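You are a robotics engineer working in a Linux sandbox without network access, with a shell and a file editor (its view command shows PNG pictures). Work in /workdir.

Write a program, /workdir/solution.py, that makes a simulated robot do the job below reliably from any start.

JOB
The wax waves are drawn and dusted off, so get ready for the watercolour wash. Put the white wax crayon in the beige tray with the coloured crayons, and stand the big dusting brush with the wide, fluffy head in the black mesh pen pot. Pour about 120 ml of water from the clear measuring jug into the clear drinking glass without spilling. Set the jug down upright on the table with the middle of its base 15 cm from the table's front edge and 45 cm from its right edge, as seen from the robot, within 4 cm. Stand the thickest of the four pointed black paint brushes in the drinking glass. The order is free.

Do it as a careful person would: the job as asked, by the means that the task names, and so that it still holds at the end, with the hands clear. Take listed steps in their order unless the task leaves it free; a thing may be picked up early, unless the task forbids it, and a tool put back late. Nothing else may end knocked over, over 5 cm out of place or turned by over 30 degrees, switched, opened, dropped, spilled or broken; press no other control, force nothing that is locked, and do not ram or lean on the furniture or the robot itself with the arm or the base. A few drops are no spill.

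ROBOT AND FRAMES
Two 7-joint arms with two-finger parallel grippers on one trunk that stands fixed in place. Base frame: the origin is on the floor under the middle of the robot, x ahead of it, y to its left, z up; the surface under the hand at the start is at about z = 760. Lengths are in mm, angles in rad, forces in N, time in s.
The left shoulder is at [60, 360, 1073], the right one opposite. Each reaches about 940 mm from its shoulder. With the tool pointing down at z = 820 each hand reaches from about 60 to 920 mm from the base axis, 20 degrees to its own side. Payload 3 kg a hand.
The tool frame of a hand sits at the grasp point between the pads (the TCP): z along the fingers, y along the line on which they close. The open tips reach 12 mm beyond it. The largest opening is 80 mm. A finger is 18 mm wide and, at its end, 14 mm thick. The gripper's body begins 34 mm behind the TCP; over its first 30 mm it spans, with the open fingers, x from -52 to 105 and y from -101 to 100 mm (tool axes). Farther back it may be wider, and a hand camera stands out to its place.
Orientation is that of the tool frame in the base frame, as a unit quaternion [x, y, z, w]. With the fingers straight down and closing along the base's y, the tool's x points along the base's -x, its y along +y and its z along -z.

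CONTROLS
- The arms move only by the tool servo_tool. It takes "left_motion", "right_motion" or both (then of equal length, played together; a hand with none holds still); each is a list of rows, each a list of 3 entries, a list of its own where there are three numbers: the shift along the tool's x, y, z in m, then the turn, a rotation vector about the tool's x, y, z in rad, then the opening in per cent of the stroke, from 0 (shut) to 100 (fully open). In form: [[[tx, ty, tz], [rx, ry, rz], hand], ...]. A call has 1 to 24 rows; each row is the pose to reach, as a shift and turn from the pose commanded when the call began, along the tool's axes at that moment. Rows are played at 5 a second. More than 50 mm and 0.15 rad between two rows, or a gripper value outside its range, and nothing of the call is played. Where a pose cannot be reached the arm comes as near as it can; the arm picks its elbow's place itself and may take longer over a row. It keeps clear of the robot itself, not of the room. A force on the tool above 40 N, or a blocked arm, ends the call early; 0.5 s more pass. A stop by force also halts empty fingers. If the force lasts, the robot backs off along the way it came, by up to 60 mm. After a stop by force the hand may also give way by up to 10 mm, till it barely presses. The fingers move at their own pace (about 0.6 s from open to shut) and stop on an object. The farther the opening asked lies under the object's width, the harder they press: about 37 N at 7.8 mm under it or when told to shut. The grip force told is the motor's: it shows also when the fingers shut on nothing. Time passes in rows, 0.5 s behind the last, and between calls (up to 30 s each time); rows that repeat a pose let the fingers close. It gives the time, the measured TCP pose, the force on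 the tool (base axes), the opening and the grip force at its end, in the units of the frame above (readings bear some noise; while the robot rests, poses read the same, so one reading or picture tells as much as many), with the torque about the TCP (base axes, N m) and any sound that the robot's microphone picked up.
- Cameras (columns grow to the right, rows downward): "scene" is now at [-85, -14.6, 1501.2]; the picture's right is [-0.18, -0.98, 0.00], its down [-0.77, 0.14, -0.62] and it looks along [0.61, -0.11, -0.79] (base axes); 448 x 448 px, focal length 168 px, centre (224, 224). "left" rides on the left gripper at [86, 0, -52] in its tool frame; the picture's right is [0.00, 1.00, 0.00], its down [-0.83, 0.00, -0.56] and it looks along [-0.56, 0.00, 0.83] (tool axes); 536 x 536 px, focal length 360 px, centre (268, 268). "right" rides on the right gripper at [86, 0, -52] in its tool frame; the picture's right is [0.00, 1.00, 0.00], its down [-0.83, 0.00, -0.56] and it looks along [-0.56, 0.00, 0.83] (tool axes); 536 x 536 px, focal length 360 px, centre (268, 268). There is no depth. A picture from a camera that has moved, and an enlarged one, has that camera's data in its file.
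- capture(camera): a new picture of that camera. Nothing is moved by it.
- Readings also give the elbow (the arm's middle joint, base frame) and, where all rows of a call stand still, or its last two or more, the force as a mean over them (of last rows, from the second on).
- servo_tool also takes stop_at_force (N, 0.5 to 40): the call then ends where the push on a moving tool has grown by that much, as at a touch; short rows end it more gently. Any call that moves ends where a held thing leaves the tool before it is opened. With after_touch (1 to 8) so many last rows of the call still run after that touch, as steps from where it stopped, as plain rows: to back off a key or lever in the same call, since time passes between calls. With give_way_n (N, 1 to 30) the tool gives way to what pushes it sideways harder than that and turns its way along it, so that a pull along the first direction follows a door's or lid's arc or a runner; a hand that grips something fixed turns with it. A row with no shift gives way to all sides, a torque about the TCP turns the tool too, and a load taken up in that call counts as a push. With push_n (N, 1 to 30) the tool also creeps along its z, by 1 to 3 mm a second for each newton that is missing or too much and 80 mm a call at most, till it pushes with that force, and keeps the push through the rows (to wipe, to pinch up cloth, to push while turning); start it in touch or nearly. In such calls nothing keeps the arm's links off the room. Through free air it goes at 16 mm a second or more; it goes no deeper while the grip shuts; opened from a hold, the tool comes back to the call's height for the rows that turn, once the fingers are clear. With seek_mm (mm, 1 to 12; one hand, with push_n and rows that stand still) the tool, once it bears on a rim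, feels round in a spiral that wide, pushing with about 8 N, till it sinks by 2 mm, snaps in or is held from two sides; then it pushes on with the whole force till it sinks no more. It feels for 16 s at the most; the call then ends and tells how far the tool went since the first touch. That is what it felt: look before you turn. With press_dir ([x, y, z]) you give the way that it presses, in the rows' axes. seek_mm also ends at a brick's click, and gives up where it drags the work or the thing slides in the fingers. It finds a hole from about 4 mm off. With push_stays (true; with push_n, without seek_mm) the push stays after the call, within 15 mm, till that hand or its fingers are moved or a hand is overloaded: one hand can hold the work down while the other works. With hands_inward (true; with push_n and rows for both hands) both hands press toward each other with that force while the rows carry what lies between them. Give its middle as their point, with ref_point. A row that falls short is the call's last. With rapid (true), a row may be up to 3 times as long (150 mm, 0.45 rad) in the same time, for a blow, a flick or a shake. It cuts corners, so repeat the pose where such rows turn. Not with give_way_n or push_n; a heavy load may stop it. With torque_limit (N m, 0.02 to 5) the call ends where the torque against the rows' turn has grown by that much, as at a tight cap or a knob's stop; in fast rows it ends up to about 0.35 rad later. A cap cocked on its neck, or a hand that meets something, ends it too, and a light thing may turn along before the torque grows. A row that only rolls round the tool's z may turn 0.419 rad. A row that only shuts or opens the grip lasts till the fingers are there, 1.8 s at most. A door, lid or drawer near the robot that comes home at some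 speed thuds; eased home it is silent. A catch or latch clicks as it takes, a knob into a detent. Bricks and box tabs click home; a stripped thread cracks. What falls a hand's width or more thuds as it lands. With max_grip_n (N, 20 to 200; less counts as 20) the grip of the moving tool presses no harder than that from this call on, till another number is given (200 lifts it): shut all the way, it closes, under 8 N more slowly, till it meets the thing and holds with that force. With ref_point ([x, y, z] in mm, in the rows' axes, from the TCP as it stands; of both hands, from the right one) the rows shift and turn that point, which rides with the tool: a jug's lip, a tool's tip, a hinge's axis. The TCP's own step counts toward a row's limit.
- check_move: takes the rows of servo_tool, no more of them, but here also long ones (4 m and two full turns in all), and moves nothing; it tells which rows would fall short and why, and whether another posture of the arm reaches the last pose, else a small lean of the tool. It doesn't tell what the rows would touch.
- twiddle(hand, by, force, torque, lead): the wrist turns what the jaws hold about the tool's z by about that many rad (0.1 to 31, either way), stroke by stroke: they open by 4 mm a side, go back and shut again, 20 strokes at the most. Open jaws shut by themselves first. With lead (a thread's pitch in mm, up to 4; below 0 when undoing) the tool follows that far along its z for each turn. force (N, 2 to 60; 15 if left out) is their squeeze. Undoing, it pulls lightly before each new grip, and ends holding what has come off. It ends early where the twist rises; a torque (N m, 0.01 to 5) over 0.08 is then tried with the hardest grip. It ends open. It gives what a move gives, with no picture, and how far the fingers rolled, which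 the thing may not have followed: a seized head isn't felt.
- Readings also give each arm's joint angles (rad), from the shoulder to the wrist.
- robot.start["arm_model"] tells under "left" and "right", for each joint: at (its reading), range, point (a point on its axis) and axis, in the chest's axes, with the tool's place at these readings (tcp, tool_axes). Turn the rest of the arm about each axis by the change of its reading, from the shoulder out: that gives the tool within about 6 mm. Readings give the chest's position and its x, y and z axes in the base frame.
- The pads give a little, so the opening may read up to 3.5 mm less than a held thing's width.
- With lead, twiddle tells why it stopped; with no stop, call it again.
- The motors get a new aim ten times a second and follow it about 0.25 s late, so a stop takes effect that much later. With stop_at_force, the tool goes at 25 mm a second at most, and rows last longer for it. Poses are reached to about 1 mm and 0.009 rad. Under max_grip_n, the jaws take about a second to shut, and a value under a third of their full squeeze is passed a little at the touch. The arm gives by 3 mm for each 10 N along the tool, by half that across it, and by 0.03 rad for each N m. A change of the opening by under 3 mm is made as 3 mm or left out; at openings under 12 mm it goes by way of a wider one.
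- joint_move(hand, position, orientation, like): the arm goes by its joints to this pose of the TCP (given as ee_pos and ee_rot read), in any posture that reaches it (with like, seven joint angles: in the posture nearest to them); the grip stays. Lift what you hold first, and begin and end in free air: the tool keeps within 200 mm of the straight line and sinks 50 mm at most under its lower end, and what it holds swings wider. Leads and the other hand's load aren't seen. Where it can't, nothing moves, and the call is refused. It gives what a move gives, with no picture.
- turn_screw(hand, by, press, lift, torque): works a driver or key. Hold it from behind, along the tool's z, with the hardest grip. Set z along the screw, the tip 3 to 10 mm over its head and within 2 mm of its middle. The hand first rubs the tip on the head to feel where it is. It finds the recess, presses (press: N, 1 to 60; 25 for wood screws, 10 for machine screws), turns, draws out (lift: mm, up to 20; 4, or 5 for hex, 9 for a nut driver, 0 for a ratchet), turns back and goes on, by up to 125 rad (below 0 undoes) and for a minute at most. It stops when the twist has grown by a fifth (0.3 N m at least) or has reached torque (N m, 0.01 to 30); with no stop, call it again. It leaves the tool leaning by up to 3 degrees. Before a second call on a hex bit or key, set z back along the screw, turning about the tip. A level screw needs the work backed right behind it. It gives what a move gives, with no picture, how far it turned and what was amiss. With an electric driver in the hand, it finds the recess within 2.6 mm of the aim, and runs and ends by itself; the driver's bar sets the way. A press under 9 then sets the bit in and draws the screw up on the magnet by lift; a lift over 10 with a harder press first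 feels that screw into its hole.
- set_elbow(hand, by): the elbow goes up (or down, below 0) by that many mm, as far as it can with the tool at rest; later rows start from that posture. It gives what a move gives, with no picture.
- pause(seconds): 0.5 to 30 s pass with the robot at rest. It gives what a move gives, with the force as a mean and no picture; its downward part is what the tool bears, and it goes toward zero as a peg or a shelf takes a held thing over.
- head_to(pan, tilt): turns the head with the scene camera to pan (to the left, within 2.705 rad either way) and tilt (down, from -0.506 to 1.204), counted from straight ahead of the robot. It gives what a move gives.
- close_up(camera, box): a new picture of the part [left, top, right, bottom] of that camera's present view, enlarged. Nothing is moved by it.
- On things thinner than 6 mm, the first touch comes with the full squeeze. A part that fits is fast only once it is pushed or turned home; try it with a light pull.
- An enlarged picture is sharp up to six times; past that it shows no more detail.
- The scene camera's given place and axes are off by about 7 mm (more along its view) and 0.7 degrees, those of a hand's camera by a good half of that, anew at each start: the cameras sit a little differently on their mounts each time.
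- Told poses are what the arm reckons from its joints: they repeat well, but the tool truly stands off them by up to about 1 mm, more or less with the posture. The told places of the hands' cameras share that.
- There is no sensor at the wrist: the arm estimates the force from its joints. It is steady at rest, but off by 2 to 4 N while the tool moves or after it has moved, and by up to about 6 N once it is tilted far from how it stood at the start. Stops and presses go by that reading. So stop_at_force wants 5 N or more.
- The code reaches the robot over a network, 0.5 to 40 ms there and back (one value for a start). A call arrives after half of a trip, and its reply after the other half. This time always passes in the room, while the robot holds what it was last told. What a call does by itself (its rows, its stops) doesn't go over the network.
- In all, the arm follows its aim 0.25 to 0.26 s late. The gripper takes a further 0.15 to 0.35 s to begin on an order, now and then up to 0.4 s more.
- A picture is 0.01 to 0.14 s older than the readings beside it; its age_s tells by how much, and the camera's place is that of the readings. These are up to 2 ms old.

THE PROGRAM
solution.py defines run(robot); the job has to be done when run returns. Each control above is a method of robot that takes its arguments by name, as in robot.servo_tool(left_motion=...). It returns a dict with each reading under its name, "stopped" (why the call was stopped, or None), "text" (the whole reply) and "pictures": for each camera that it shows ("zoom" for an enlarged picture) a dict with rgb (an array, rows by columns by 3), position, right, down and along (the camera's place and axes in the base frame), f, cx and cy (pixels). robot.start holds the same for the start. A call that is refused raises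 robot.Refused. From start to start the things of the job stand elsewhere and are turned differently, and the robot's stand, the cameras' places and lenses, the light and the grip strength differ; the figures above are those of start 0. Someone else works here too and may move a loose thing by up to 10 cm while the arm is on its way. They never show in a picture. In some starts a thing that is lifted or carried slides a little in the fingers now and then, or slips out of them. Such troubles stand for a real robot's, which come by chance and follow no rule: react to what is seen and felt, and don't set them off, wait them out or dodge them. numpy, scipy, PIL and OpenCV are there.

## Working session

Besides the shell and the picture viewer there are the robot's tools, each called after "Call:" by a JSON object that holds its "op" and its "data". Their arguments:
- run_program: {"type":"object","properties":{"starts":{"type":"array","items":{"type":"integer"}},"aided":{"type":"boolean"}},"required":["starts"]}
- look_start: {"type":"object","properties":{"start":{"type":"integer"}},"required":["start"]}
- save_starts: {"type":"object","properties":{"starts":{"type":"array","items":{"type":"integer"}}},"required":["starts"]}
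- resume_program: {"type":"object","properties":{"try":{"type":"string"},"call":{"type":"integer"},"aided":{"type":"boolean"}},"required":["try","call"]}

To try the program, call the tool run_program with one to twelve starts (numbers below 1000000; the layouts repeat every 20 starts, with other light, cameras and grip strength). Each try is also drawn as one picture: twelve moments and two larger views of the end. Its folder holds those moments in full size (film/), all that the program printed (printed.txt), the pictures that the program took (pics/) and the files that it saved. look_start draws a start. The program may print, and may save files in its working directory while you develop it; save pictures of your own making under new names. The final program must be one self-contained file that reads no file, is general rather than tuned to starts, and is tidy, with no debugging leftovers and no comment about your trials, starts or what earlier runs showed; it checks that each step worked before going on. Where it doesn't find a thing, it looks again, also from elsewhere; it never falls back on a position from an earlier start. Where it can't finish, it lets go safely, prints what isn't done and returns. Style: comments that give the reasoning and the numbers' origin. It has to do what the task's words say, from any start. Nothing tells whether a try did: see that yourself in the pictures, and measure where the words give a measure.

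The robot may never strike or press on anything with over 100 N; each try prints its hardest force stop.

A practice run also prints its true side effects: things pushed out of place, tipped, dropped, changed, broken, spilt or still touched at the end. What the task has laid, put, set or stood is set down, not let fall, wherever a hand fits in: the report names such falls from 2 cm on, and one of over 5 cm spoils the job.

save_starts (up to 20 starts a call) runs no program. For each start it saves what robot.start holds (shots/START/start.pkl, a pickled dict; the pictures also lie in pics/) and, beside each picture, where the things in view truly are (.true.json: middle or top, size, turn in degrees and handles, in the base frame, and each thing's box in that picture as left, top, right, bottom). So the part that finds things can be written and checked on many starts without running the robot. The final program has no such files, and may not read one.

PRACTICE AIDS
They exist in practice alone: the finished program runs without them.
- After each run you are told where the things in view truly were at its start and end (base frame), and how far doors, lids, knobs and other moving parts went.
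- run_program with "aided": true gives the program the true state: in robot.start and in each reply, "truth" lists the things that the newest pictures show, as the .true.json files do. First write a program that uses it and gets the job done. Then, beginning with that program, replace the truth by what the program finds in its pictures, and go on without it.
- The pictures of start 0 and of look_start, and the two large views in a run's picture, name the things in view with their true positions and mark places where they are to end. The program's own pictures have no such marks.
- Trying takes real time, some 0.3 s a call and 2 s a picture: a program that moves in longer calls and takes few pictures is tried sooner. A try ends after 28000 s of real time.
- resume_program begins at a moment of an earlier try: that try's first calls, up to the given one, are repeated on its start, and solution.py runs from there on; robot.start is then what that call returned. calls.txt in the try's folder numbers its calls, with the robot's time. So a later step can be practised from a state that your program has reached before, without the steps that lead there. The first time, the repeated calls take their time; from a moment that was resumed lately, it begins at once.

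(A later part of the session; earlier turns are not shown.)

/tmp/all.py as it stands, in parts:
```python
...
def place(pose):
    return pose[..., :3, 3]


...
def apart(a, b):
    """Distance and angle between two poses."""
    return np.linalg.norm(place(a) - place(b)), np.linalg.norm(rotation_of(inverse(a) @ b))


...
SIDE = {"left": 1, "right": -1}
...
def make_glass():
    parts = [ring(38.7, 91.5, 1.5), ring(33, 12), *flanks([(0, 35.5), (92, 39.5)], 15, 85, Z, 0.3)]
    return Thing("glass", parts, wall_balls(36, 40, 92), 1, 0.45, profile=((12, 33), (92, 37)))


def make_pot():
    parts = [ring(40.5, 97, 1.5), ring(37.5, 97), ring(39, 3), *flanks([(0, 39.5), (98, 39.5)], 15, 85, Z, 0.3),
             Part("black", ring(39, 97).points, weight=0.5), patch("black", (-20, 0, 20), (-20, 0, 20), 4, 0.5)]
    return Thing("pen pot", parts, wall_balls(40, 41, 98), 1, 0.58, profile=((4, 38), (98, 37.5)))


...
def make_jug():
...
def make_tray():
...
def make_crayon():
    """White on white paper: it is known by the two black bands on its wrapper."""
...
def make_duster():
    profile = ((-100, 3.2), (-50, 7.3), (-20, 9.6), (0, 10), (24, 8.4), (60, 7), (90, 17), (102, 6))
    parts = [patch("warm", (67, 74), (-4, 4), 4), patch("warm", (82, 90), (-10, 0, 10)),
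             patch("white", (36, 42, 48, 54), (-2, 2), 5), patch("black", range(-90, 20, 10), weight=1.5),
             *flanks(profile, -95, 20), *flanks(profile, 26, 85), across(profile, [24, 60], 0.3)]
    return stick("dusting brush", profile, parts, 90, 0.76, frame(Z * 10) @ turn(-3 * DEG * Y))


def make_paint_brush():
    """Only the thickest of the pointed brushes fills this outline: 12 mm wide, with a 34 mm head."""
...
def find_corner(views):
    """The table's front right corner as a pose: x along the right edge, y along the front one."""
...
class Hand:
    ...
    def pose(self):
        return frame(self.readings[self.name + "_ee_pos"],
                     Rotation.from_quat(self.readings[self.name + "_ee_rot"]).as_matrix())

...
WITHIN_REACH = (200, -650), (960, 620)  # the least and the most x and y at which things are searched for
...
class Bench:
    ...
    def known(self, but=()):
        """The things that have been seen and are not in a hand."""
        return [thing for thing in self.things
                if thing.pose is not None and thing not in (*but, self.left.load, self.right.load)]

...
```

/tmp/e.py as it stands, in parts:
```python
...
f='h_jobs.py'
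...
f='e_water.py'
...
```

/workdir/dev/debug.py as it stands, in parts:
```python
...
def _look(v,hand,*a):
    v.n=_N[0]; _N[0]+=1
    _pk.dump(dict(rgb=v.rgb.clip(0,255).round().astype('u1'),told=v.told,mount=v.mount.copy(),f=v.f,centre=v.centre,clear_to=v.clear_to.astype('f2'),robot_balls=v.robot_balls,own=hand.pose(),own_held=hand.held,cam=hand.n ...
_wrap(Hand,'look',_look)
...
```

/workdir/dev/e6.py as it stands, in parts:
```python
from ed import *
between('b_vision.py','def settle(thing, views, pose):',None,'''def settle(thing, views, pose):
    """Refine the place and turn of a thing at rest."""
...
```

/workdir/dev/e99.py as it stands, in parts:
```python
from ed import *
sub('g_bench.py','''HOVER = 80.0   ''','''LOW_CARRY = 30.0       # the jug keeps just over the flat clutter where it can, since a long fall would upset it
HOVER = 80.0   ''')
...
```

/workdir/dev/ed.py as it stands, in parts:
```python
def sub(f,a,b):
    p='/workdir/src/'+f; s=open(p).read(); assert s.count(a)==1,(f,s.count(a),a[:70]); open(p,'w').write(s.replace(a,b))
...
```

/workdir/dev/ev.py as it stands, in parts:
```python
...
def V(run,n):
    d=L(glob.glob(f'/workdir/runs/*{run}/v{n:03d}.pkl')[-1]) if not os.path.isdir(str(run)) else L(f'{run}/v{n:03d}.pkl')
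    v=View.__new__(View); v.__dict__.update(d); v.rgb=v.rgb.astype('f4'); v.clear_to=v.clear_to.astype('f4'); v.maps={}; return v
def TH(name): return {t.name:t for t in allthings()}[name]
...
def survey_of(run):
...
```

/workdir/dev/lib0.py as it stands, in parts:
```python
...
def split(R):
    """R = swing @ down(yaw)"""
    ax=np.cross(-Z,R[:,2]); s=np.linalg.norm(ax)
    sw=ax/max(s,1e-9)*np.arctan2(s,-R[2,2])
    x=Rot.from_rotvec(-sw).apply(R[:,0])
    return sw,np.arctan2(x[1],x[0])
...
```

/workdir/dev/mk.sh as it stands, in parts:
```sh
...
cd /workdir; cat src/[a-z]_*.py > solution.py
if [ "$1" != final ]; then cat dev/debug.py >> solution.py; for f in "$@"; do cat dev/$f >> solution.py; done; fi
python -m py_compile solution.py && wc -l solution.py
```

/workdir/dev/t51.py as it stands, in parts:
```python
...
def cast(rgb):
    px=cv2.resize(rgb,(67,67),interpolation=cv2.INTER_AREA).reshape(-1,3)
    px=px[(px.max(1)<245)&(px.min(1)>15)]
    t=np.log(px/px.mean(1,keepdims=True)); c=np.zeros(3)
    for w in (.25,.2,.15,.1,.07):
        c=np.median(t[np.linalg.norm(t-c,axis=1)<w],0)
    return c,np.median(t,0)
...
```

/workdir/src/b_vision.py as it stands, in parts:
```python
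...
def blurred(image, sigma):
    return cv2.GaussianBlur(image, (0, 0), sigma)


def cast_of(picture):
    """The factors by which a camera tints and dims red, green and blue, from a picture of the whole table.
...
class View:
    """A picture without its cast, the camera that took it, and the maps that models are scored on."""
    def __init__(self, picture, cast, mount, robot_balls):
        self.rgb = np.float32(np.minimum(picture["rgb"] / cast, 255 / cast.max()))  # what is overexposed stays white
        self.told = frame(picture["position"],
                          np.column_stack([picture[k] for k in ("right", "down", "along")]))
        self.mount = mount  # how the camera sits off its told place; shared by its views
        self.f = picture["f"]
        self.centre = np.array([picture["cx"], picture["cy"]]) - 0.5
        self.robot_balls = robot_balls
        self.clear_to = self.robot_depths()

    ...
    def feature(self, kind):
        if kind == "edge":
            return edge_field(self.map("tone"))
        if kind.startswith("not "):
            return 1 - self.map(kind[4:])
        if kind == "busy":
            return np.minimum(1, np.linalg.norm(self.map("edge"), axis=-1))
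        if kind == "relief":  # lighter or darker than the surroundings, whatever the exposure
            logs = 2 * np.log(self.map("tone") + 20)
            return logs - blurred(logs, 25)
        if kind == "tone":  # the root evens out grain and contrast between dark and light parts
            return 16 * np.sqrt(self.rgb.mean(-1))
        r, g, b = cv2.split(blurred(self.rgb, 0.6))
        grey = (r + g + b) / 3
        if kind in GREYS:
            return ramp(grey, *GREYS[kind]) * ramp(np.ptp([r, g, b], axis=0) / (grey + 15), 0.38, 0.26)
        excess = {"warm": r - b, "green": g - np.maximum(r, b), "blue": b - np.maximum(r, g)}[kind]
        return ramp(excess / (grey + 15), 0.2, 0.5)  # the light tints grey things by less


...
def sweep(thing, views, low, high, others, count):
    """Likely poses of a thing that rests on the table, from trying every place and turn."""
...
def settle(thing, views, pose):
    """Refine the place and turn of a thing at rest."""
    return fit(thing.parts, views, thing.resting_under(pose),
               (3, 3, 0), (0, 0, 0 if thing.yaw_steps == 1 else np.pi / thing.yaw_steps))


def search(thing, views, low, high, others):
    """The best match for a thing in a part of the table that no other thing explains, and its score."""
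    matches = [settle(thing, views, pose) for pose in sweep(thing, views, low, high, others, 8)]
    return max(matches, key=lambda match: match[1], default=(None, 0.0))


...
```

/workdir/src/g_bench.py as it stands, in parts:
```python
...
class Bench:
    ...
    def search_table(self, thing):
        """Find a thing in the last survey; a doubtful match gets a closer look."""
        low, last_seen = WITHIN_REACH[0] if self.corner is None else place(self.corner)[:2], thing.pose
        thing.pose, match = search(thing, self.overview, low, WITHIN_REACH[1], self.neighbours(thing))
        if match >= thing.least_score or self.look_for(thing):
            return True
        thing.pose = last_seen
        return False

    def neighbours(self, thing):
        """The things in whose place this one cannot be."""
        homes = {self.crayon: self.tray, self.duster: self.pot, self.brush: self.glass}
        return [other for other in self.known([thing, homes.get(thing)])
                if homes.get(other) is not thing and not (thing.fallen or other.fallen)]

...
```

View /tmp/m.png

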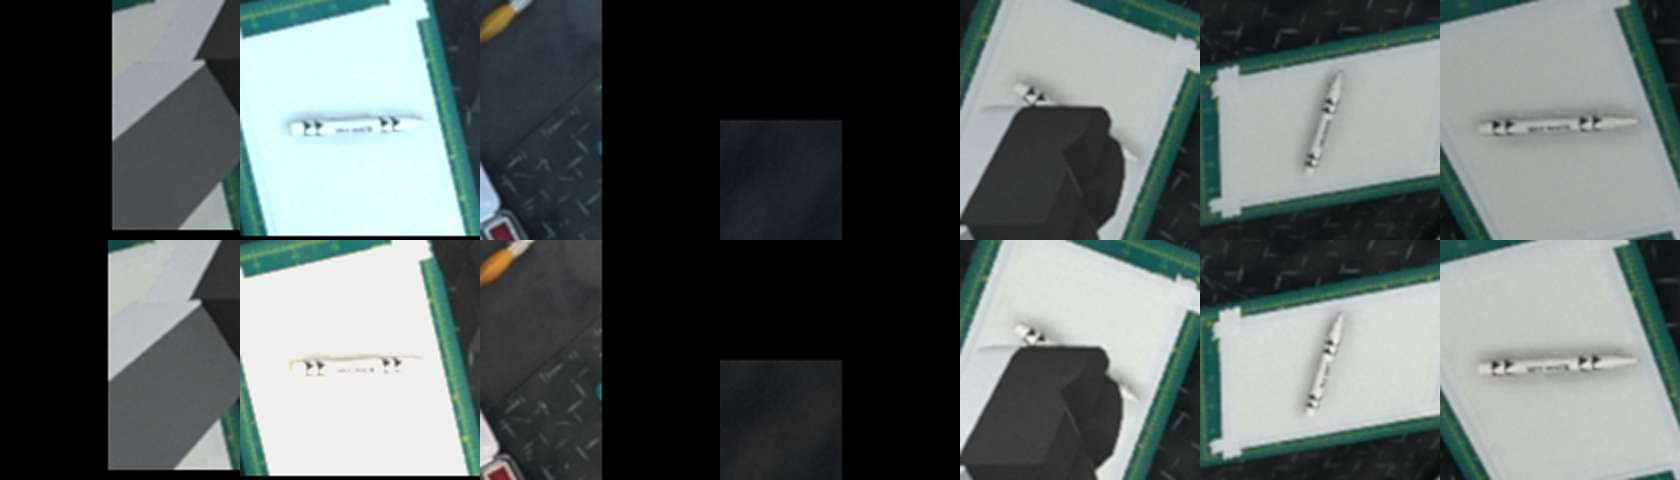

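```bash
cd /workdir/dev; cat t55.py; ls ../runs/032_start243/pics | head -5; ls -d ../runs/0{24,25,28,30,31,32}_*/v000.pkl | wc -l; cat ed.py
```

```text
from ev import *
R={'left':[],'right':[]}; ims=[]
for d in sorted(glob.glob('/workdir/runs/019_*')+glob.glob('/workdir/runs/02[0458]_*')+glob.glob('/workdir/runs/03*')):
    vs=[V(d,n) for n in range(7)]
    for k in R:
        s=cv2.imread(f'{d}/pics/000_{k}.png')[:,:,::-1]; t=tint({'rgb':s}); T=np.median([tint({'rgb':v.rgb}) for v in vs if v.cam==k],0)
        R[k].append([np.percentile(s.mean(-1),95),np.percentile(s.mean(-1),98),np.median([np.percentile(v.rgb.mean(-1),95) for v in vs if v.cam==k]),t[0]-t[2]-T[0]+T[2]])
        if '031_' in d: ims.append(s[:,:,::-1])
for k in R:
    A=np.array(R[k]); print(k,np.corrcoef(A[:,:3].T)[2],np.percentile(A,[0,50,100],axis=0).T,np.percentile(A[:,0]/A[:,2],[0,10,50,90,100]))
mont(ims[:12],6,260)
000_left.json
000_left.png
000_right.json
000_right.png
000_scene.json
54
def sub(f,a,b):
    p='/workdir/src/'+f; s=open(p).read(); assert s.count(a)==1,(f,s.count(a),a[:70]); open(p,'w').write(s.replace(a,b))
def between(f,a,b,new):
    p='/workdir/src/'+f; s=open(p).read(); assert s.count(a)==1,(f,s.count(a),a[:70]); i=s.index(a); j=s.index(b,i+1) if b else len(s); open(p,'w').write(s[:i]+new+s[j:])
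```

```bash
cd /workdir/dev; python - <<'E'
from ed import *
sub('b_vision.py','''        self.rgb = np.float32(np.minimum(picture["rgb"] / cast, 255 / cast.max()))  # what is overexposed stays white
''','''        self.rgb = np.float32(picture["rgb"] / cast)
        self.whitest = float(255 / cast.max())  # over this a channel is overexposed, and colours are false
''')
sub('b_vision.py','cv2.split(blurred(self.rgb, 0.6))','cv2.split(blurred(np.minimum(self.rgb, self.whitest), 0.6))')
s=open('debug.py').read().replace("dict(rgb=v.rgb.clip(0,255).round().astype('u1'),","dict(rgb=v.rgb.astype('f2'),whitest=v.whitest,"); open('debug.py','w').write(s)
s=open('ev.py').read().replace("v=View.__new__(View); v.__dict__.update(d);","v=View.__new__(View); v.whitest=255.; v.__dict__.update(d);"); open('ev.py','w').write(s)
E
cat > t61.py <<'E'
"whole-table search on the saved surveys, with the cast correction applied offline"
from ev import *
import re
part=int(sys.argv[1])
ds=sorted(glob.glob('/workdir/runs/02[0458]_*')+glob.glob('/workdir/runs/03[012]_*'))[part::2]
for d in ds:
    run=os.path.basename(d)
    vs,corner,cp=survey_of(run)
    casts={k:cast_of({'rgb':cv2.imread(f'{d}/pics/000_{k}.png')[:,:,::-1]}) for k in SIDE}
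    for v in vs: v.rgb=np.float32(v.rgb/casts[v.cam]); v.whitest=float(255/casts[v.cam].max())
    log=open(d+'/log.txt').read()
    c,m=find_corner(vs)
    out=[f'corner {np.linalg.norm(place(c)-place(corner)):.0f} {m:.2f}']; known=[]
    for th in [make_tray(), make_pot(), make_jug(), make_glass(), make_duster(), make_paint_brush(), make_crayon()]:
        old=re.search(rf'table {th.name} True \(([-\d.]+),([-\d.]+).*\[([\d.]+)',log)
        homes={'white crayon':'tray','dusting brush':'pen pot','thick paint brush':'glass'}
        ps=sweep(th,vs,place(corner)[:2],WITHIN_REACH[1],[k for k in known if k.name!=homes.get(th.name)],8)
        fs=[settle(th,vs,p) for p in ps]; k=int(np.argmax([f[1] for f in fs])); th.pose=fs[k][0]; known.append(th)
        rank=min(i for i,f in enumerate(fs) if apart(f[0],th.pose)[0]<15)
        other=max([f[1] for f in fs if apart(f[0],th.pose)[0]>30]+[0])
        e=np.hypot(th.pose[0,3]-float(old[1]),th.pose[1,3]-float(old[2])) if old else -1
        out.append(f"{'!!' if e>10 or fs[k][1]<th.least_score else ''}{th.name.split()[0][:4]} r{rank} e{e:.0f} {fs[k][1]:.2f}/{other:.2f}")
    print(run,' | '.join(out),flush=True)
E
(OMP_NUM_THREADS=1 python t61.py 0 > /tmp/a0.txt 2>&1 & OMP_NUM_THREADS=1 python t61.py 1 > /tmp/a1.txt 2>&1; wait); sort /tmp/a0.txt /tmp/a1.txt
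```

```text
Still running in the background as job /tmp/bash_jobs.1000/d72cbcff504e (pid 1656).
```

```bash
cat /tmp/bash_jobs.1000/d72cbcff504e/stdout | sed 's/_start/:/; s/ | /|/g; s/0\.\([0-9]\)/.\1/g'; cat /tmp/bash_jobs.1000/d72cbcff504e/stderr
```

```text
020:110 corner 0 .85|tray r0 e0 1.03/.00|pen r0 e0 .92/.46|jug r0 e0 .65/.38|glas r0 e0 .70/.40|dust r0 e0 .89/.69|thic r0 e0 .87/.65|whit r0 e0 .93/.81
020:112 corner 2 .85|tray r0 e1 .92/.42|pen r0 e0 .87/.41|jug r0 e0 .60/.35|glas r0 e0 .62/.28|dust r0 e0 .84/.61|thic r0 e7 .82/.69|whit r0 e0 .94/.82
020:113 corner 1 .93|tray r0 e0 .97/.51|pen r0 e0 .84/.42|jug r0 e1 .67/.36|glas r0 e0 .60/.34|dust r0 e1 .93/.68|thic r0 e3 .87/.67|whit r0 e0 .91/.80
020:117 corner 1 .97|tray r0 e0 1.05/.42|pen r0 e0 .82/.41|jug r0 e1 .60/.37|glas r0 e0 .63/.26|dust r0 e0 .90/.65|thic r0 e6 .85/.66|whit r0 e0 .91/.74
020:118 corner 3 .90|tray r0 e0 1.02/.50|pen r0 e0 .87/.43|jug r0 e0 .66/.37|glas r0 e0 .63/.36|dust r0 e0 .85/.65|thic r0 e0 .85/.68|whit r0 e0 .94/.76
020:119 corner 3 .94|tray r0 e0 .97/.47|pen r0 e0 .84/.41|jug r0 e0 .65/.36|glas r0 e0 .64/.33|dust r0 e0 .92/.70|thic r0 e0 .87/.69|whit r0 e0 .94/.83
020:135 corner 4 .85|tray r0 e0 .97/.00|pen r0 e0 .89/.41|jug r0 e0 .71/.38|glas r0 e0 .66/.36|dust r0 e0 .90/.63|thic r0 e1 .87/.69|whit r0 e1 .90/.81
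020:136 corner 4 .99|tray r0 e0 1.02/.43|pen r0 e0 .82/.43|jug r0 e0 .67/.32|glas r0 e0 .61/.29|dust r0 e0 .86/.61|thic r0 e3 .81/.69|whit r0 e2 .90/.75
024:200 corner 1 .91|tray r0 e3 .95/.43|pen r0 e0 .87/.41|jug r0 e2 .64/.34|glas r0 e0 .69/.33|dust r0 e0 .90/.70|thic r0 e7 .82/.71|whit r0 e0 .93/.83
024:201 corner 2 .93|tray r0 e0 1.02/.46|pen r0 e0 .80/.50|jug r0 e0 .62/.31|glas r0 e0 .62/.33|dust r0 e1 .84/.63|thic r0 e3 .85/.69|whit r0 e0 .92/.78
024:202 corner 1 .96|tray r0 e0 .99/.47|pen r0 e0 .85/.47|jug r0 e0 .57/.32|glas r0 e0 .73/.36|dust r0 e0 .91/.58|thic r0 e0 .86/.70|whit r0 e0 .93/.80
024:203 corner 2 .93|tray r0 e0 1.06/.48|pen r0 e0 .88/.41|jug r0 e0 .64/.37|glas r0 e0 .63/.35|dust r0 e0 .86/.58|thic r0 e7 .87/.65|whit r0 e1 .90/.72
024:204 corner 4 .81|tray r0 e2 .97/.44|pen r0 e0 .85/.45|jug r0 e0 .63/.32|glas r0 e0 .61/.44|dust r0 e0 .88/.65|thic r0 e0 .85/.68|whit r0 e0 .90/.83
024:205 corner 3 .94|tray r0 e0 1.01/.47|pen r0 e0 .86/.47|jug r0 e3 .68/.41|glas r0 e0 .67/.33|dust r0 e0 .90/.60|thic r0 e1 .82/.72|whit r0 e0 .90/.72
024:206 corner 1 .93|tray r0 e1 .90/.46|pen r0 e0 .82/.42|jug r0 e0 .65/.38|glas r0 e0 .64/.35|dust r0 e0 .89/.67|thic r0 e8 .85/.74|whit r0 e1 .93/.74
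024:207 corner 2 .85|tray r0 e0 .97/.42|pen r0 e0 .93/.42|jug r0 e0 .63/.35|glas r0 e0 .59/.44|dust r0 e2 .90/.62|thic r0 e3 .85/.68|whit r0 e0 .93/.80
025:208 corner 1 1.00|tray r0 e0 1.05/.51|pen r0 e0 .80/.40|jug r0 e0 .72/.49|glas r0 e0 .65/.29|dust r0 e0 .90/.63|thic r0 e0 .86/.69|whit r0 e0 .91/.82
025:209 corner 0 .91|tray r0 e0 1.00/.00|pen r0 e0 .81/.44|jug r0 e0 .62/.38|glas r0 e0 .62/.44|dust r0 e0 .92/.65|thic r0 e4 .86/.65|whit r0 e0 .92/.76
025:210 corner 3 .99|tray r0 e0 1.02/.38|pen r0 e0 .88/.47|jug r0 e0 .66/.35|glas r0 e0 .60/.30|dust r0 e0 .87/.69|thic r0 e2 .87/.69|whit r0 e0 .93/.82
025:211 corner 1 .97|tray r0 e0 1.06/.40|pen r0 e0 .82/.40|jug r0 e0 .66/.39|glas r0 e0 .59/.37|dust r0 e1 .87/.62|thic r0 e6 .86/.66|whit r0 e0 .95/.75
025:212 corner 1 .86|tray r0 e0 .95/.40|pen r0 e0 .87/.39|jug r0 e0 .60/.36|glas r0 e0 .52/.29|dust r0 e0 .85/.60|thic r0 e1 .84/.70|whit r6 e0 .85/.74
025:213 corner 1 .85|tray r0 e0 .97/.41|pen r0 e0 .82/.40|jug r0 e0 .72/.39|glas r0 e0 .62/.38|dust r0 e2 .91/.68|thic r0 e4 .84/.71|whit r0 e0 .90/.78
025:214 corner 1 .83|tray r0 e0 .99/.48|pen r0 e0 .87/.49|jug r0 e0 .65/.38|glas r0 e0 .63/.33|dust r0 e0 .84/.68|thic r0 e2 .84/.69|whit r0 e0 .94/.75
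025:215 corner 2 .83|tray r0 e0 .96/.38|pen r0 e0 .82/.42|jug r0 e0 .68/.35|glas r0 e1 .56/.49|dust r0 e0 .82/.64|thic r0 e2 .85/.72|whit r0 e0 .88/.72
028:216 corner 3 .90|tray r0 e0 1.03/.39|pen r0 e0 .85/.43|jug r0 e0 .68/.41|glas r0 e0 .58/.32|dust r0 e0 .90/.62|thic r0 e8 .83/.71|whit r0 e0 .90/.73
028:217 corner 2 .98|tray r0 e0 1.04/.50|pen r0 e0 .84/.41|jug r0 e0 .72/.33|glas r0 e0 .66/.52|dust r0 e0 .89/.58|thic r0 e1 .85/.67|whit r0 e0 .90/.75
028:218 corner 1 .93|tray r0 e0 1.00/.42|pen r0 e0 .87/.42|jug r0 e0 .66/.41|glas r0 e0 .62/.37|dust r0 e0 .87/.61|thic r0 e0 .90/.69|whit r0 e0 .91/.77
028:219 corner 1 .94|tray r0 e0 .98/.39|pen r0 e0 .87/.43|jug r0 e1 .63/.40|glas r0 e0 .65/.40|dust r0 e0 .92/.55|thic r0 e0 .88/.69|whit r0 e0 .92/.80
028:220 corner 3 .89|tray r0 e3 .95/.41|pen r0 e0 .90/.41|jug r0 e0 .60/.41|glas r0 e0 .58/.30|dust r0 e0 .94/.69|thic r0 e0 .86/.69|whit r0 e0 .93/.80
028:221 corner 3 .96|tray r0 e0 1.03/.43|pen r0 e0 .84/.45|jug r0 e0 .66/.38|glas r0 e0 .66/.31|dust r0 e0 .86/.70|thic r0 e2 .87/.69|whit r0 e0 .94/.81
028:222 corner 3 .95|tray r0 e0 1.02/.46|pen r0 e0 .84/.46|jug r0 e0 .54/.30|glas r0 e0 .67/.34|dust r0 e0 .90/.68|thic r0 e0 .87/.71|whit r0 e0 .92/.72
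028:223 corner 3 .93|tray r0 e0 1.05/.47|pen r0 e0 .86/.40|jug r0 e0 .67/.39|glas r0 e0 .60/.38|dust r0 e0 .82/.60|thic r0 e6 .85/.65|whit r0 e0 .91/.74
030:224 corner 4 .79|tray r0 e0 .99/.42|pen r0 e0 .80/.48|jug r0 e0 .59/.36|glas r0 e0 .66/.33|dust r0 e0 .92/.64|thic r0 e5 .85/.66|whit r0 e0 .92/.76
030:225 corner 4 .98|tray r0 e0 1.05/.45|pen r0 e0 .86/.44|jug r0 e0 .67/.39|glas r0 e0 .63/.33|dust r0 e1 .85/.63|thic r0 e0 .84/.72|whit r0 e0 .92/.78
030:226 corner 5 .93|tray r0 e0 .96/.47|pen r0 e0 .85/.42|jug r0 e0 .63/.39|glas r0 e0 .66/.30|dust r0 e1 .88/.66|thic r0 e4 .89/.71|whit r0 e0 .91/.77
030:228 corner 1 .98|tray r0 e0 1.05/.47|pen r0 e0 .86/.42|jug r0 e0 .74/.36|glas r0 e0 .56/.38|dust r0 e0 .88/.64|thic r0 e4 .88/.68|whit r0 e0 .91/.77
030:229 corner 0 .88|tray r0 e0 1.01/.42|pen r0 e0 .77/.42|jug r0 e0 .63/.36|glas r0 e0 .60/.32|dust r0 e0 .90/.65|thic r0 e0 .85/.66|whit r1 e0 .92/.77
030:230 corner 2 .90|tray r0 e0 1.00/.45|pen r0 e0 .90/.44|jug r0 e0 .61/.41|glas r0 e0 .63/.32|dust r0 e0 .91/.69|thic r0 e0 .86/.67|whit r0 e0 .90/.75
030:231 corner 5 1.01|tray r0 e0 1.05/.39|pen r0 e0 .80/.42|jug r0 e0 .66/.35|glas r0 e0 .54/.31|dust r0 e0 .87/.57|thic r0 e1 .86/.67|whit r0 e0 .94/.77
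030:234 corner 1 .92|tray r0 e0 .97/.40|pen r0 e0 .80/.45|jug r0 e0 .63/.37|glas r0 e0 .63/.31|dust r0 e0 .86/.59|thic r0 e0 .89/.71|whit r0 e0 .97/.83
031:227 corner 3 .82|tray r0 e0 .95/.46|pen r0 e0 .96/.46|jug r0 e0 .68/.30|glas r0 e0 .72/.34|dust r0 e0 .90/.64|thic r0 e0 .84/.67|whit r0 e0 .93/.83
031:232 corner 1 .82|tray r0 e0 .95/.42|pen r0 e0 .92/.43|jug r0 e0 .63/.38|glas r0 e0 .62/.29|dust r0 e0 .88/.64|thic r0 e7 .84/.69|whit r0 e0 .93/.83
031:233 corner 3 .87|tray r0 e0 .98/.42|pen r0 e0 .75/.39|jug r0 e0 .63/.35|glas r0 e0 .55/.39|dust r0 e0 .89/.64|thic r0 e5 .83/.67|whit r0 e0 .89/.79
031:235 corner 2 .78|tray r0 e0 .99/.00|pen r0 e0 .88/.44|jug r0 e0 .69/.39|glas r0 e0 .65/.31|dust r0 e1 .87/.65|thic r0 e7 .87/.71|whit r0 e0 .92/.77
031:236 corner 3 1.00|tray r0 e0 1.02/.49|pen r0 e0 .87/.41|jug r0 e0 .66/.42|glas r0 e0 .56/.32|dust r0 e0 .89/.60|thic r0 e2 .84/.64|whit r0 e0 .92/.76
031:237 corner 1 .95|tray r0 e0 1.05/.00|pen r0 e0 .83/.45|jug r0 e0 .68/.42|glas r0 e0 .67/.38|dust r0 e0 .93/.67|thic r0 e3 .88/.70|whit r1 e0 .88/.77
031:238 corner 1 .93|tray r0 e0 1.02/.38|pen r0 e0 .86/.44|jug r0 e0 .64/.26|glas r0 e0 .61/.37|dust r0 e0 .88/.56|thic r0 e2 .88/.69|whit r0 e1 .92/.76
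031:239 corner 2 .89|tray r0 e0 .99/.40|pen r0 e0 .88/.40|jug r0 e0 .65/.35|glas r0 e0 .58/.37|dust r0 e0 .91/.72|thic r0 e5 .85/.68|whit r0 e2 .92/.76
031:244 corner 5 .81|tray r0 e0 .97/.42|pen r0 e0 .83/.48|jug r0 e0 .65/.35|glas r0 e0 .72/.50|dust r0 e0 .91/.64|thic r0 e0 .84/.68|whit r0 e0 .93/.83
031:248 corner 3 .97|tray r0 e0 1.05/.50|pen r0 e0 .82/.41|jug r0 e0 .74/.35|glas r0 e0 .69/.29|dust r0 e0 .86/.66|thic r0 e3 .86/.68|whit r0 e0 .91/.78
032:240 corner 3 .86|tray r0 e0 .95/.40|pen r0 e0 .89/.41|jug r0 e1 .59/.31|glas r0 e0 .60/.31|dust r0 e1 .90/.66|thic r0 e0 .85/.68|whit r0 e1 .94/.83
032:241 corner 1 .98|tray r0 e0 1.01/.00|pen r0 e0 .81/.47|jug r0 e0 .69/.31|glas r0 e0 .68/.33|dust r0 e1 .87/.67|thic r0 e0 .91/.68|whit r1 e0 .89/.78
032:242 corner 1 .90|tray r0 e0 .99/.51|pen r0 e0 .82/.46|jug r0 e0 .61/.32|glas r0 e0 .69/.37|dust r0 e0 .88/.66|thic r0 e0 .87/.68|whit r0 e0 .91/.76
032:243 corner 2 .97|tray r0 e0 1.06/.45|pen r0 e0 .88/.43|jug r0 e0 .69/.47|glas r0 e0 .59/.32|dust r0 e-1 .86/.60|thic r0 e7 .86/.65|whit r0 e0 .90/.73
032:245 corner 1 .92|tray r0 e0 1.04/.48|pen r0 e0 .84/.42|jug r0 e2 .62/.36|glas r0 e0 .57/.31|dust r0 e0 .83/.63|thic r0 e0 .80/.67|whit r0 e0 .89/.74
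032:246 corner 0 .89|tray r0 e0 .92/.46|pen r0 e0 .74/.39|jug r0 e0 .65/.36|glas r0 e0 .59/.30|dust r0 e3 .83/.63|thic r0 e0 .83/.69|whit r0 e0 .91/.75
032:247 corner 0 .89|tray r0 e0 .94/.42|pen r0 e0 .94/.44|jug r0 e0 .67/.31|glas r0 e0 .61/.37|dust r0 e0 .89/.63|thic r0 e1 .83/.71|whit r0 e0 .93/.83
032:249 corner 3 .92|tray r0 e3 1.02/.00|pen r0 e0 .75/.45|jug r0 e0 .65/.27|glas r0 e0 .63/.43|dust r0 e1 .90/.66|thic r0 e3 .87/.67|whit r0 e0 .94/.78
032:250 corner 2 .91|tray r0 e0 .98/.43|pen r0 e0 .90/.49|jug r0 e1 .58/.37|glas r0 e0 .62/.39|dust r0 e0 .90/.66|thic r0 e0 .92/.65|whit r0 e0 .91/.78
032:251 corner 1 1.00|tray r0 e1 1.05/.00|pen r0 e0 .79/.44|jug r0 e0 .66/.38|glas r0 e0 .57/.37|dust r0 e1 .86/.55|thic r0 e3 .84/.67|whit r0 e0 .95/.78
032:254 corner 1 .91|tray r0 e0 .98/.44|pen r0 e0 .82/.45|jug r0 e2 .62/.35|glas r0 e0 .54/.35|dust r0 e1 .84/.61|thic r0 e0 .90/.65|whit r0 e0 .90/.74
032:255 corner 2 .83|tray r0 e0 .98/.00|pen r0 e0 .88/.44|jug r0 e0 .74/.33|glas r0 e0 .64/.35|dust r0 e2 .89/.66|thic r0 e4 .87/.74|whit r0 e0 .90/.77
```

```bash
cd /workdir/dev; python - <<'E'
from ed import *
sub('b_vision.py','def search(thing, views, low, high, others):','def search(thing, views, low, high, others, count=8):')
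sub('b_vision.py','sweep(thing, views, low, high, others, 8)]','sweep(thing, views, low, high, others, count)]')
sub('g_bench.py','WITHIN_REACH[1], self.neighbours(thing))','WITHIN_REACH[1], self.neighbours(thing), 20)')
E
awk 'length>120' ../src/*.py; ./mk.sh
```

```text
2042 solution.py
```

Call:
{"op": "run_program", "data": {"starts": [252,253,256,257,258,259,263,266]}}

```text
start 252: the program ran to its end; ended at 478 s after 246 calls; force stops 0; side effects: none; picture: runs/034_start252/film.png
truly, at the start (base frame, mm): white wax crayon middle [786.0, 205.0, 768.0], turned 93.0 degrees; crayon tray top [471.0, 340.0, 762.0], turned 99.0 degrees; soft dusting brush middle [349.0, 228.0, 770.0], turned 82.0 degrees; pen pot top [590.0, 440.0, 764.0], turned -90.0 degrees; measuring jug middle [478.0, -57.0, 832.0], turned 64.0 degrees; brush glass middle [449.0, 116.0, 806.0], turned -101.0 degrees; front of the craft table top [455.0, 150.0, 760.0], turned -90.0 degrees; thick paint brush middle [628.0, 209.0, 766.0], turned -85.0 degrees; pen pot middle [590.0, 440.0, 809.0], turned -90.0 degrees; green wax crayon middle [474.0, 322.0, 766.0], turned -171.0 degrees; crayon tray middle [471.0, 340.0, 769.0], turned 99.0 degrees; blue wax crayon middle [476.0, 311.0, 766.0], turned -170.0 degrees; red wax crayon middle [477.0, 299.0, 766.0], turned -171.0 degrees; orange wax crayon middle [479.0, 288.0, 766.0], turned -170.0 degrees; yellow wax crayon middle [481.0, 277.0, 766.0], turned -171.0 degrees; mixing flap middle [668.0, -21.0, 771.0], turned to 180.0 degrees (shut 0.0, open 180.0)
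truly, at the end (base frame, mm): crayon tray top [471.0, 340.0, 762.0], turned 99.0 degrees; soft dusting brush middle [569.0, 440.0, 849.0], turned 179.0 degrees; pen pot top [589.0, 440.0, 764.0], turned -90.0 degrees; measuring jug middle [480.0, -160.0, 832.0], turned -55.0 degrees; brush glass middle [449.0, 116.0, 806.0], turned -101.0 degrees; thick paint brush middle [415.0, 131.0, 862.0], turned -17.0 degrees; brush glass top [449.0, 116.0, 772.0], turned -101.0 degrees; pen pot middle [589.0, 440.0, 809.0], turned -90.0 degrees; crayon tray middle [471.0, 340.0, 769.0], turned 99.0 degrees
truly, parts that move: mixing flap turns from 0 (shut) to 180 (open) degrees: 180 at the start, 180 to 180 on the way, 180 at the end; heat tool switch slides from 0 (shut) to 12 (open) mm: 0 at the start, 0 to 0 on the way, 0 at the end
The glass holds about 124 ml.
The jug stands 153 mm from the front edge and 449 mm from the right one.
Trouble: the thick paint brush slipped out of the fingers.
The jug stands 153 mm from the front edge and 452 mm from the right one.
All done.

start 253: the program ran to its end; ended at 438 s after 230 calls; force stops 0; side effects: none; picture: runs/034_start253/film.png
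truly, at the start (base frame, mm): white wax crayon middle [736.0, 105.0, 768.0], turned 93.0 degrees; crayon tray top [466.0, 173.0, 762.0], turned -73.0 degrees; soft dusting brush middle [301.0, 0.0, 770.0], turned -92.0 degrees; pen pot top [529.0, 367.0, 764.0], turned -15.0 degrees; measuring jug middle [368.0, -256.0, 832.0], turned 30.0 degrees; brush glass middle [445.0, -42.0, 806.0], turned -22.0 degrees; front of the craft table top [405.0, 50.0, 760.0], turned -90.0 degrees; thick paint brush middle [581.0, 114.0, 766.0], turned -89.0 degrees; mixing flap middle [618.0, -121.0, 771.0], turned to 180.0 degrees (shut 0.0, open 180.0); brown paint pan middle [655.0, -177.0, 766.0], turned -101.0 degrees; dark indigo paint pan middle [658.0, -161.0, 766.0], turned -101.0 degrees; pink paint pan middle [661.0, -145.0, 766.0], turned -101.0 degrees; dark green paint pan middle [690.0, -182.0, 766.0], turned -101.0 degrees; orange pan of yellow paint middle [665.0, -123.0, 766.0], turned -101.0 degrees; red paint pan middle [693.0, -162.0, 766.0], turned -101.0 degrees; watercolour tin middle [681.0, -133.0, 766.0], turned -101.0 degrees
truly, at the end (base frame, mm): white wax crayon middle [474.0, 144.0, 766.0], turned 158.0 degrees; crayon tray top [466.0, 173.0, 762.0], turned -73.0 degrees; soft dusting brush middle [509.0, 367.0, 849.0], turned 180.0 degrees; measuring jug middle [430.0, -259.0, 832.0], turned -55.0 degrees; brush glass middle [445.0, -42.0, 806.0], turned -22.0 degrees; front of the craft table top [405.0, 50.0, 760.0], turned -90.0 degrees; thick paint brush middle [411.0, -28.0, 862.0], turned -18.0 degrees; pen pot middle [530.0, 367.0, 809.0], turned -15.0 degrees; roll of paper tape middle [595.0, -460.0, 766.0], turned -90.0 degrees
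truly, parts that move: mixing flap turns from 0 (shut) to 180 (open) degrees: 180 at the start, 180 to 180 on the way, 180 at the end
Trouble: the jug slipped out of the fingers.
The glass holds about 121 ml.
The jug stands 153 mm from the front edge and 450 mm from the right one.
The jug stands 153 mm from the front edge and 453 mm from the right one.
All done.

start 256: the program ran to its end; ended at 430 s after 225 calls; force stops 0; side effects: none; picture: runs/034_start256/film.png
truly, at the start (base frame, mm): white wax crayon middle [786.0, 5.0, 768.0], turned 93.0 degrees; crayon tray top [381.0, 258.0, 762.0], turned -1.0 degrees; soft dusting brush middle [380.0, 30.0, 770.0], turned -90.0 degrees; pen pot top [586.0, 251.0, 764.0], turned -172.0 degrees; measuring jug middle [534.0, -350.0, 832.0], turned 167.0 degrees; brush glass middle [456.0, -73.0, 806.0], turned -170.0 degrees; front of the craft table top [455.0, -50.0, 760.0], turned -90.0 degrees; thick paint brush middle [592.0, -91.0, 766.0], turned 115.0 degrees; pen pot middle [586.0, 251.0, 809.0], turned -172.0 degrees; mixing flap middle [668.0, -221.0, 771.0], turned to 180.0 degrees (shut 0.0, open 180.0); brown paint pan middle [705.0, -277.0, 766.0], turned -101.0 degrees; dark indigo paint pan middle [708.0, -261.0, 766.0], turned -101.0 degrees; pink paint pan middle [711.0, -245.0, 766.0], turned -101.0 degrees; orange pan of yellow paint middle [715.0, -223.0, 766.0], turned -101.0 degrees; dark green paint pan middle [740.0, -282.0, 766.0], turned -101.0 degrees; red paint pan middle [743.0, -262.0, 766.0], turned -101.0 degrees
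truly, at the end (base frame, mm): white wax crayon middle [411.0, 254.0, 766.0], turned -128.0 degrees; crayon tray top [381.0, 258.0, 762.0], turned -1.0 degrees; soft dusting brush middle [567.0, 259.0, 849.0], turned 164.0 degrees; measuring jug middle [477.0, -361.0, 832.0], turned -52.0 degrees; brush glass middle [456.0, -73.0, 806.0], turned -170.0 degrees; front of the craft table top [455.0, -50.0, 760.0], turned -90.0 degrees; thick paint brush middle [419.0, -80.0, 862.0], turned 1.0 degrees
truly, parts that move: mixing flap turns from 0 (shut) to 180 (open) degrees: 180 at the start, 180 to 180 on the way, 180 at the end; pan clip slides from 0 (shut) to 1 (open) mm: -0.1 at the start, -0.1 to -0.1 on the way, -0.1 at the end
The glass holds about 117 ml.
The jug stands 151 mm from the front edge and 450 mm from the right one.
The jug stands 146 mm from the front edge and 450 mm from the right one.
All done.

start 257: the program ran to its end; ended at 459 s after 236 calls; force stops 0; side effects: none; picture: runs/034_start257/film.png
truly, at the start (base frame, mm): white wax crayon middle [786.0, 5.0, 768.0], turned 93.0 degrees; crayon tray top [452.0, 254.0, 762.0], turned 2.0 degrees; soft dusting brush middle [380.0, 30.0, 770.0], turned -90.0 degrees; pen pot top [589.0, 326.0, 764.0], turned 83.0 degrees; measuring jug middle [429.0, -416.0, 832.0], turned 177.0 degrees; brush glass middle [525.0, -96.0, 806.0], turned 101.0 degrees; front of the craft table top [455.0, -50.0, 760.0], turned -90.0 degrees; thick paint brush middle [588.0, 108.0, 766.0], turned -88.0 degrees; mixing flap middle [668.0, -221.0, 771.0], turned to 180.0 degrees (shut 0.0, open 180.0); brown paint pan middle [705.0, -277.0, 766.0], turned -101.0 degrees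; dark indigo paint pan middle [708.0, -261.0, 766.0], turned -101.0 degrees; pink paint pan middle [711.0, -245.0, 766.0], turned -101.0 degrees; orange pan of yellow paint middle [715.0, -223.0, 766.0], turned -101.0 degrees; dark green paint pan middle [740.0, -282.0, 766.0], turned -101.0 degrees; red paint pan middle [743.0, -262.0, 766.0], turned -101.0 degrees; dark violet paint pan middle [719.0, -204.0, 766.0], turned -101.0 degrees
truly, at the end (base frame, mm): crayon tray top [452.0, 254.0, 762.0], turned 2.0 degrees; soft dusting brush middle [569.0, 330.0, 849.0], turned 167.0 degrees; pen pot top [589.0, 326.0, 764.0], turned 83.0 degrees; measuring jug middle [480.0, -365.0, 832.0], turned -58.0 degrees; brush glass middle [525.0, -96.0, 806.0], turned 101.0 degrees; front of the craft table top [455.0, -50.0, 760.0], turned -90.0 degrees; thick paint brush middle [488.0, -94.0, 862.0], turned -1.0 degrees
truly, parts that move: mixing flap turns from 0 (shut) to 180 (open) degrees: 180 at the start, 180 to 180 on the way, 180 at the end; watercolour tin lid turns from 0 (shut) to 180 (open) degrees: 180 at the start, 180 to 180 on the way, 180 at the end; heat tool switch slides from 0 (shut) to 12 (open) mm: 0 at the start, 0 to 0 on the way, 0 at the end; pan clip slides from 0 (shut) to 1 (open) mm: -0.1 at the start, -0.1 to -0.1 on the way, -0.1 at the end
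The glass holds about 122 ml.
The jug stands 155 mm from the front edge and 448 mm from the right one.
The jug stands 152 mm from the front edge and 451 mm from the right one.
All done.

start 258: the program ran to its end; ended at 489 s after 259 calls; force stops 0; side effects: none; picture: runs/034_start258/film.png
truly, at the start (base frame, mm): white wax crayon middle [786.0, 105.0, 768.0], turned 93.0 degrees; crayon tray top [446.0, 393.0, 762.0], turned 75.0 degrees; soft dusting brush middle [388.0, 110.0, 770.0], turned 94.0 degrees; pen pot top [582.0, 323.0, 764.0], turned -76.0 degrees; measuring jug middle [400.0, -311.0, 832.0], turned 15.0 degrees; brush glass middle [475.0, 12.0, 806.0], turned 113.0 degrees; front of the craft table top [455.0, 50.0, 760.0], turned -90.0 degrees; thick paint brush middle [611.0, 117.0, 766.0], turned 121.0 degrees; mixing flap middle [668.0, -121.0, 771.0], turned to 180.0 degrees (shut 0.0, open 180.0); pen pot middle [582.0, 323.0, 809.0], turned -76.0 degrees; brown paint pan middle [705.0, -177.0, 766.0], turned -101.0 degrees; dark indigo paint pan middle [708.0, -161.0, 766.0], turned -101.0 degrees; pink paint pan middle [711.0, -145.0, 766.0], turned -101.0 degrees; orange pan of yellow paint middle [715.0, -123.0, 766.0], turned -101.0 degrees; dark violet paint pan middle [719.0, -104.0, 766.0], turned -101.0 degrees; dark green paint pan middle [740.0, -182.0, 766.0], turned -101.0 degrees
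truly, at the end (base frame, mm): white wax crayon middle [454.0, 420.0, 766.0], turned -52.0 degrees; crayon tray top [446.0, 393.0, 762.0], turned 75.0 degrees; soft dusting brush middle [563.0, 328.0, 849.0], turned 164.0 degrees; measuring jug middle [479.0, -259.0, 832.0], turned -58.0 degrees; brush glass middle [475.0, 12.0, 806.0], turned 113.0 degrees; front of the craft table top [455.0, 50.0, 760.0], turned -90.0 degrees; thick paint brush middle [439.0, 6.0, 862.0], turned 3.0 degrees; crayon tray middle [446.0, 393.0, 769.0], turned 75.0 degrees; green wax crayon middle [441.0, 376.0, 766.0], turned 165.0 degrees; blue wax crayon middle [439.0, 364.0, 766.0], turned 166.0 degrees; red wax crayon middle [436.0, 353.0, 766.0], turned 165.0 degrees; orange wax crayon middle [433.0, 342.0, 766.0], turned 166.0 degrees; yellow wax crayon middle [430.0, 331.0, 766.0], turned 165.0 degrees
truly, parts that move: mixing flap turns from 0 (shut) to 180 (open) degrees: 180 at the start, 180 to 180 on the way, 180 at the end; heat tool switch slides from 0 (shut) to 12 (open) mm: 0 at the start, 0 to 0 on the way, 0 at the end; watercolour tin lid turns from 0 (shut) to 180 (open) degrees: 180 at the start, 180 to 180 on the way, 180 at the end
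The glass holds about 119 ml.
The jug stands 152 mm from the front edge and 449 mm from the right one.
Trouble: the thick paint brush has been moved.
The jug stands 153 mm from the front edge and 449 mm from the right one.
All done.

start 259: the program ran to its end; ended at 394 s after 208 calls; force stops 0; side effects: none; picture: runs/034_start259/film.png
truly, at the start (base frame, mm): white wax crayon middle [786.0, 105.0, 768.0], turned 93.0 degrees; crayon tray top [496.0, 224.0, 762.0], turned -65.0 degrees; soft dusting brush middle [356.0, 186.0, 770.0], turned -84.0 degrees; pen pot top [578.0, 380.0, 764.0], turned 104.0 degrees; measuring jug middle [410.0, -315.0, 832.0], turned -61.0 degrees; brush glass middle [472.0, 51.0, 806.0], turned -135.0 degrees; front of the craft table top [455.0, 50.0, 760.0], turned -90.0 degrees; thick paint brush middle [641.0, 19.0, 766.0], turned 91.0 degrees; brush glass top [472.0, 51.0, 772.0], turned -135.0 degrees; mixing flap middle [668.0, -121.0, 771.0], turned to 180.0 degrees (shut 0.0, open 180.0); brown paint pan middle [705.0, -177.0, 766.0], turned -101.0 degrees; dark indigo paint pan middle [708.0, -161.0, 766.0], turned -101.0 degrees; pink paint pan middle [711.0, -145.0, 766.0], turned -101.0 degrees; dark green paint pan middle [740.0, -182.0, 766.0], turned -101.0 degrees; red paint pan middle [743.0, -162.0, 766.0], turned -101.0 degrees; orange pan of yellow paint middle [715.0, -123.0, 766.0], turned -101.0 degrees
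truly, at the end (base frame, mm): crayon tray top [496.0, 224.0, 762.0], turned -65.0 degrees; soft dusting brush middle [558.0, 378.0, 850.0], turned -178.0 degrees; pen pot top [578.0, 380.0, 764.0], turned 104.0 degrees; measuring jug middle [478.0, -261.0, 832.0], turned -58.0 degrees; brush glass middle [472.0, 51.0, 806.0], turned -135.0 degrees; front of the craft table top [455.0, 50.0, 760.0], turned -90.0 degrees; thick paint brush middle [436.0, 56.0, 861.0], turned -7.0 degrees; pen pot middle [578.0, 380.0, 809.0], turned 104.0 degrees
truly, parts that move: mixing flap turns from 0 (shut) to 180 (open) degrees: 180 at the start, 180 to 180 on the way, 180 at the end; pan clip slides from 0 (shut) to 1 (open) mm: -0.1 at the start, -0.1 to -0.1 on the way, -0.1 at the end
The glass holds about 127 ml.
The jug stands 153 mm from the front edge and 448 mm from the right one.
The jug stands 151 mm from the front edge and 451 mm from the right one.
All done.

start 263: the program ran to its end; ended at 426 s after 219 calls; force stops 0; side effects: none; picture: runs/034_start263/film.png
truly, at the start (base frame, mm): white wax crayon middle [736.0, 5.0, 768.0], turned 93.0 degrees; crayon tray top [344.0, 272.0, 762.0], turned -69.0 degrees; soft dusting brush middle [347.0, -41.0, 770.0], turned 68.0 degrees; pen pot top [528.0, 253.0, 764.0], turned -165.0 degrees; measuring jug middle [394.0, -295.0, 832.0], turned 72.0 degrees; brush glass middle [477.0, -46.0, 806.0], turned 32.0 degrees; front of the craft table top [405.0, -50.0, 760.0], turned -90.0 degrees; thick paint brush middle [562.0, -9.0, 766.0], turned -86.0 degrees; brush glass top [477.0, -46.0, 772.0], turned 32.0 degrees; pen pot middle [528.0, 253.0, 809.0], turned -165.0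 degrees; fine paint brush middle [672.0, 174.0, 763.0], turned 4.0 degrees; mixing flap middle [618.0, -221.0, 771.0], turned to 180.0 degrees (shut 0.0, open 180.0); crayon tray middle [344.0, 272.0, 769.0], turned -69.0 degrees; thin paint brush middle [692.0, 165.0, 764.0], turned 7.0 degrees; medium paint brush middle [701.0, 184.0, 765.0], turned 0.0 degrees; green wax crayon middle [338.0, 289.0, 766.0], turned 21.0 degrees
truly, at the end (base frame, mm): white wax crayon middle [354.0, 243.0, 766.0], turned -17.0 degrees; crayon tray top [344.0, 271.0, 762.0], turned -69.0 degrees; soft dusting brush middle [508.0, 258.0, 849.0], turned 165.0 degrees; pen pot top [528.0, 253.0, 764.0], turned -165.0 degrees; measuring jug middle [429.0, -362.0, 832.0], turned -57.0 degrees; brush glass middle [477.0, -46.0, 806.0], turned 32.0 degrees; front of the craft table top [405.0, -50.0, 760.0], turned -90.0 degrees; thick paint brush middle [440.0, -45.0, 862.0], turned 0.0 degrees; roll of paper tape middle [595.0, -560.0, 766.0], turned -90.0 degrees
truly, parts that move: mixing flap turns from 0 (shut) to 180 (open) degrees: 180 at the start, 180 to 180 on the way, 180 at the end; pan clip slides from 0 (shut) to 1 (open) mm: -0.1 at the start, -0.1 to -0.1 on the way, -0.1 at the end; watercolour tin lid turns from 0 (shut) to 180 (open) degrees: 180 at the start, 180 to 180 on the way, 180 at the end
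The glass holds about 115 ml.
The jug stands 149 mm from the front edge and 450 mm from the right one.
The jug stands 151 mm from the front edge and 450 mm from the right one.
All done.

start 266: the program ran to its end; ended at 416 s after 213 calls; force stops 0; side effects: none; picture: runs/034_start266/film.png
truly, at the start (base frame, mm): white wax crayon middle [736.0, 55.0, 768.0], turned 93.0 degrees; crayon tray top [471.0, 125.0, 762.0], turned 80.0 degrees; soft dusting brush middle [310.0, 237.0, 770.0], turned 73.0 degrees; pen pot top [540.0, 290.0, 764.0], turned -90.0 degrees; measuring jug middle [477.0, -374.0, 832.0], turned 6.0 degrees; brush glass middle [491.0, -71.0, 806.0], turned -146.0 degrees; front of the craft table top [405.0, 0.0, 760.0], turned -90.0 degrees; thick paint brush middle [570.0, 99.0, 766.0], turned -90.0 degrees; brush glass top [491.0, -71.0, 772.0], turned -146.0 degrees; pen pot middle [540.0, 290.0, 809.0], turned -90.0 degrees; crayon tray middle [471.0, 125.0, 769.0], turned 80.0 degrees; green wax crayon middle [468.0, 107.0, 766.0], turned 170.0 degrees; fine paint brush middle [672.0, 224.0, 763.0], turned 4.0 degrees; blue wax crayon middle [466.0, 96.0, 766.0], turned 172.0 degrees; red wax crayon middle [464.0, 85.0, 766.0], turned 170.0 degrees; thin paint brush middle [692.0, 215.0, 764.0], turned 7.0 degrees
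truly, at the end (base frame, mm): white wax crayon middle [476.0, 156.0, 766.0], turned 132.0 degrees; crayon tray top [471.0, 125.0, 762.0], turned 80.0 degrees; soft dusting brush middle [520.0, 290.0, 849.0], turned -180.0 degrees; measuring jug middle [428.0, -312.0, 832.0], turned -58.0 degrees; brush glass middle [491.0, -71.0, 806.0], turned -146.0 degrees; front of the craft table top [405.0, 0.0, 760.0], turned -90.0 degrees; thick paint brush middle [454.0, -77.0, 862.0], turned 3.0 degrees; roll of paper tape middle [595.0, -510.0, 766.0], turned -90.0 degrees
truly, parts that move: mixing flap turns from 0 (shut) to 180 (open) degrees: 180 at the start, 180 to 180 on the way, 180 at the end; heat tool switch slides from 0 (shut) to 12 (open) mm: 0 at the start, 0 to 0 on the way, 0 at the end; watercolour tin lid turns from 0 (shut) to 180 (open) degrees: 180 at the start, 180 to 180 on the way, 180 at the end; pan clip slides from 0 (shut) to 1 (open) mm: -0.1 at the start, -0.1 to -0.1 on the way, -0.1 at the end
The glass holds about 123 ml.
The jug stands 152 mm from the front edge and 449 mm from the right one.
The jug stands 152 mm from the front edge and 451 mm from the right one.
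All done.
```

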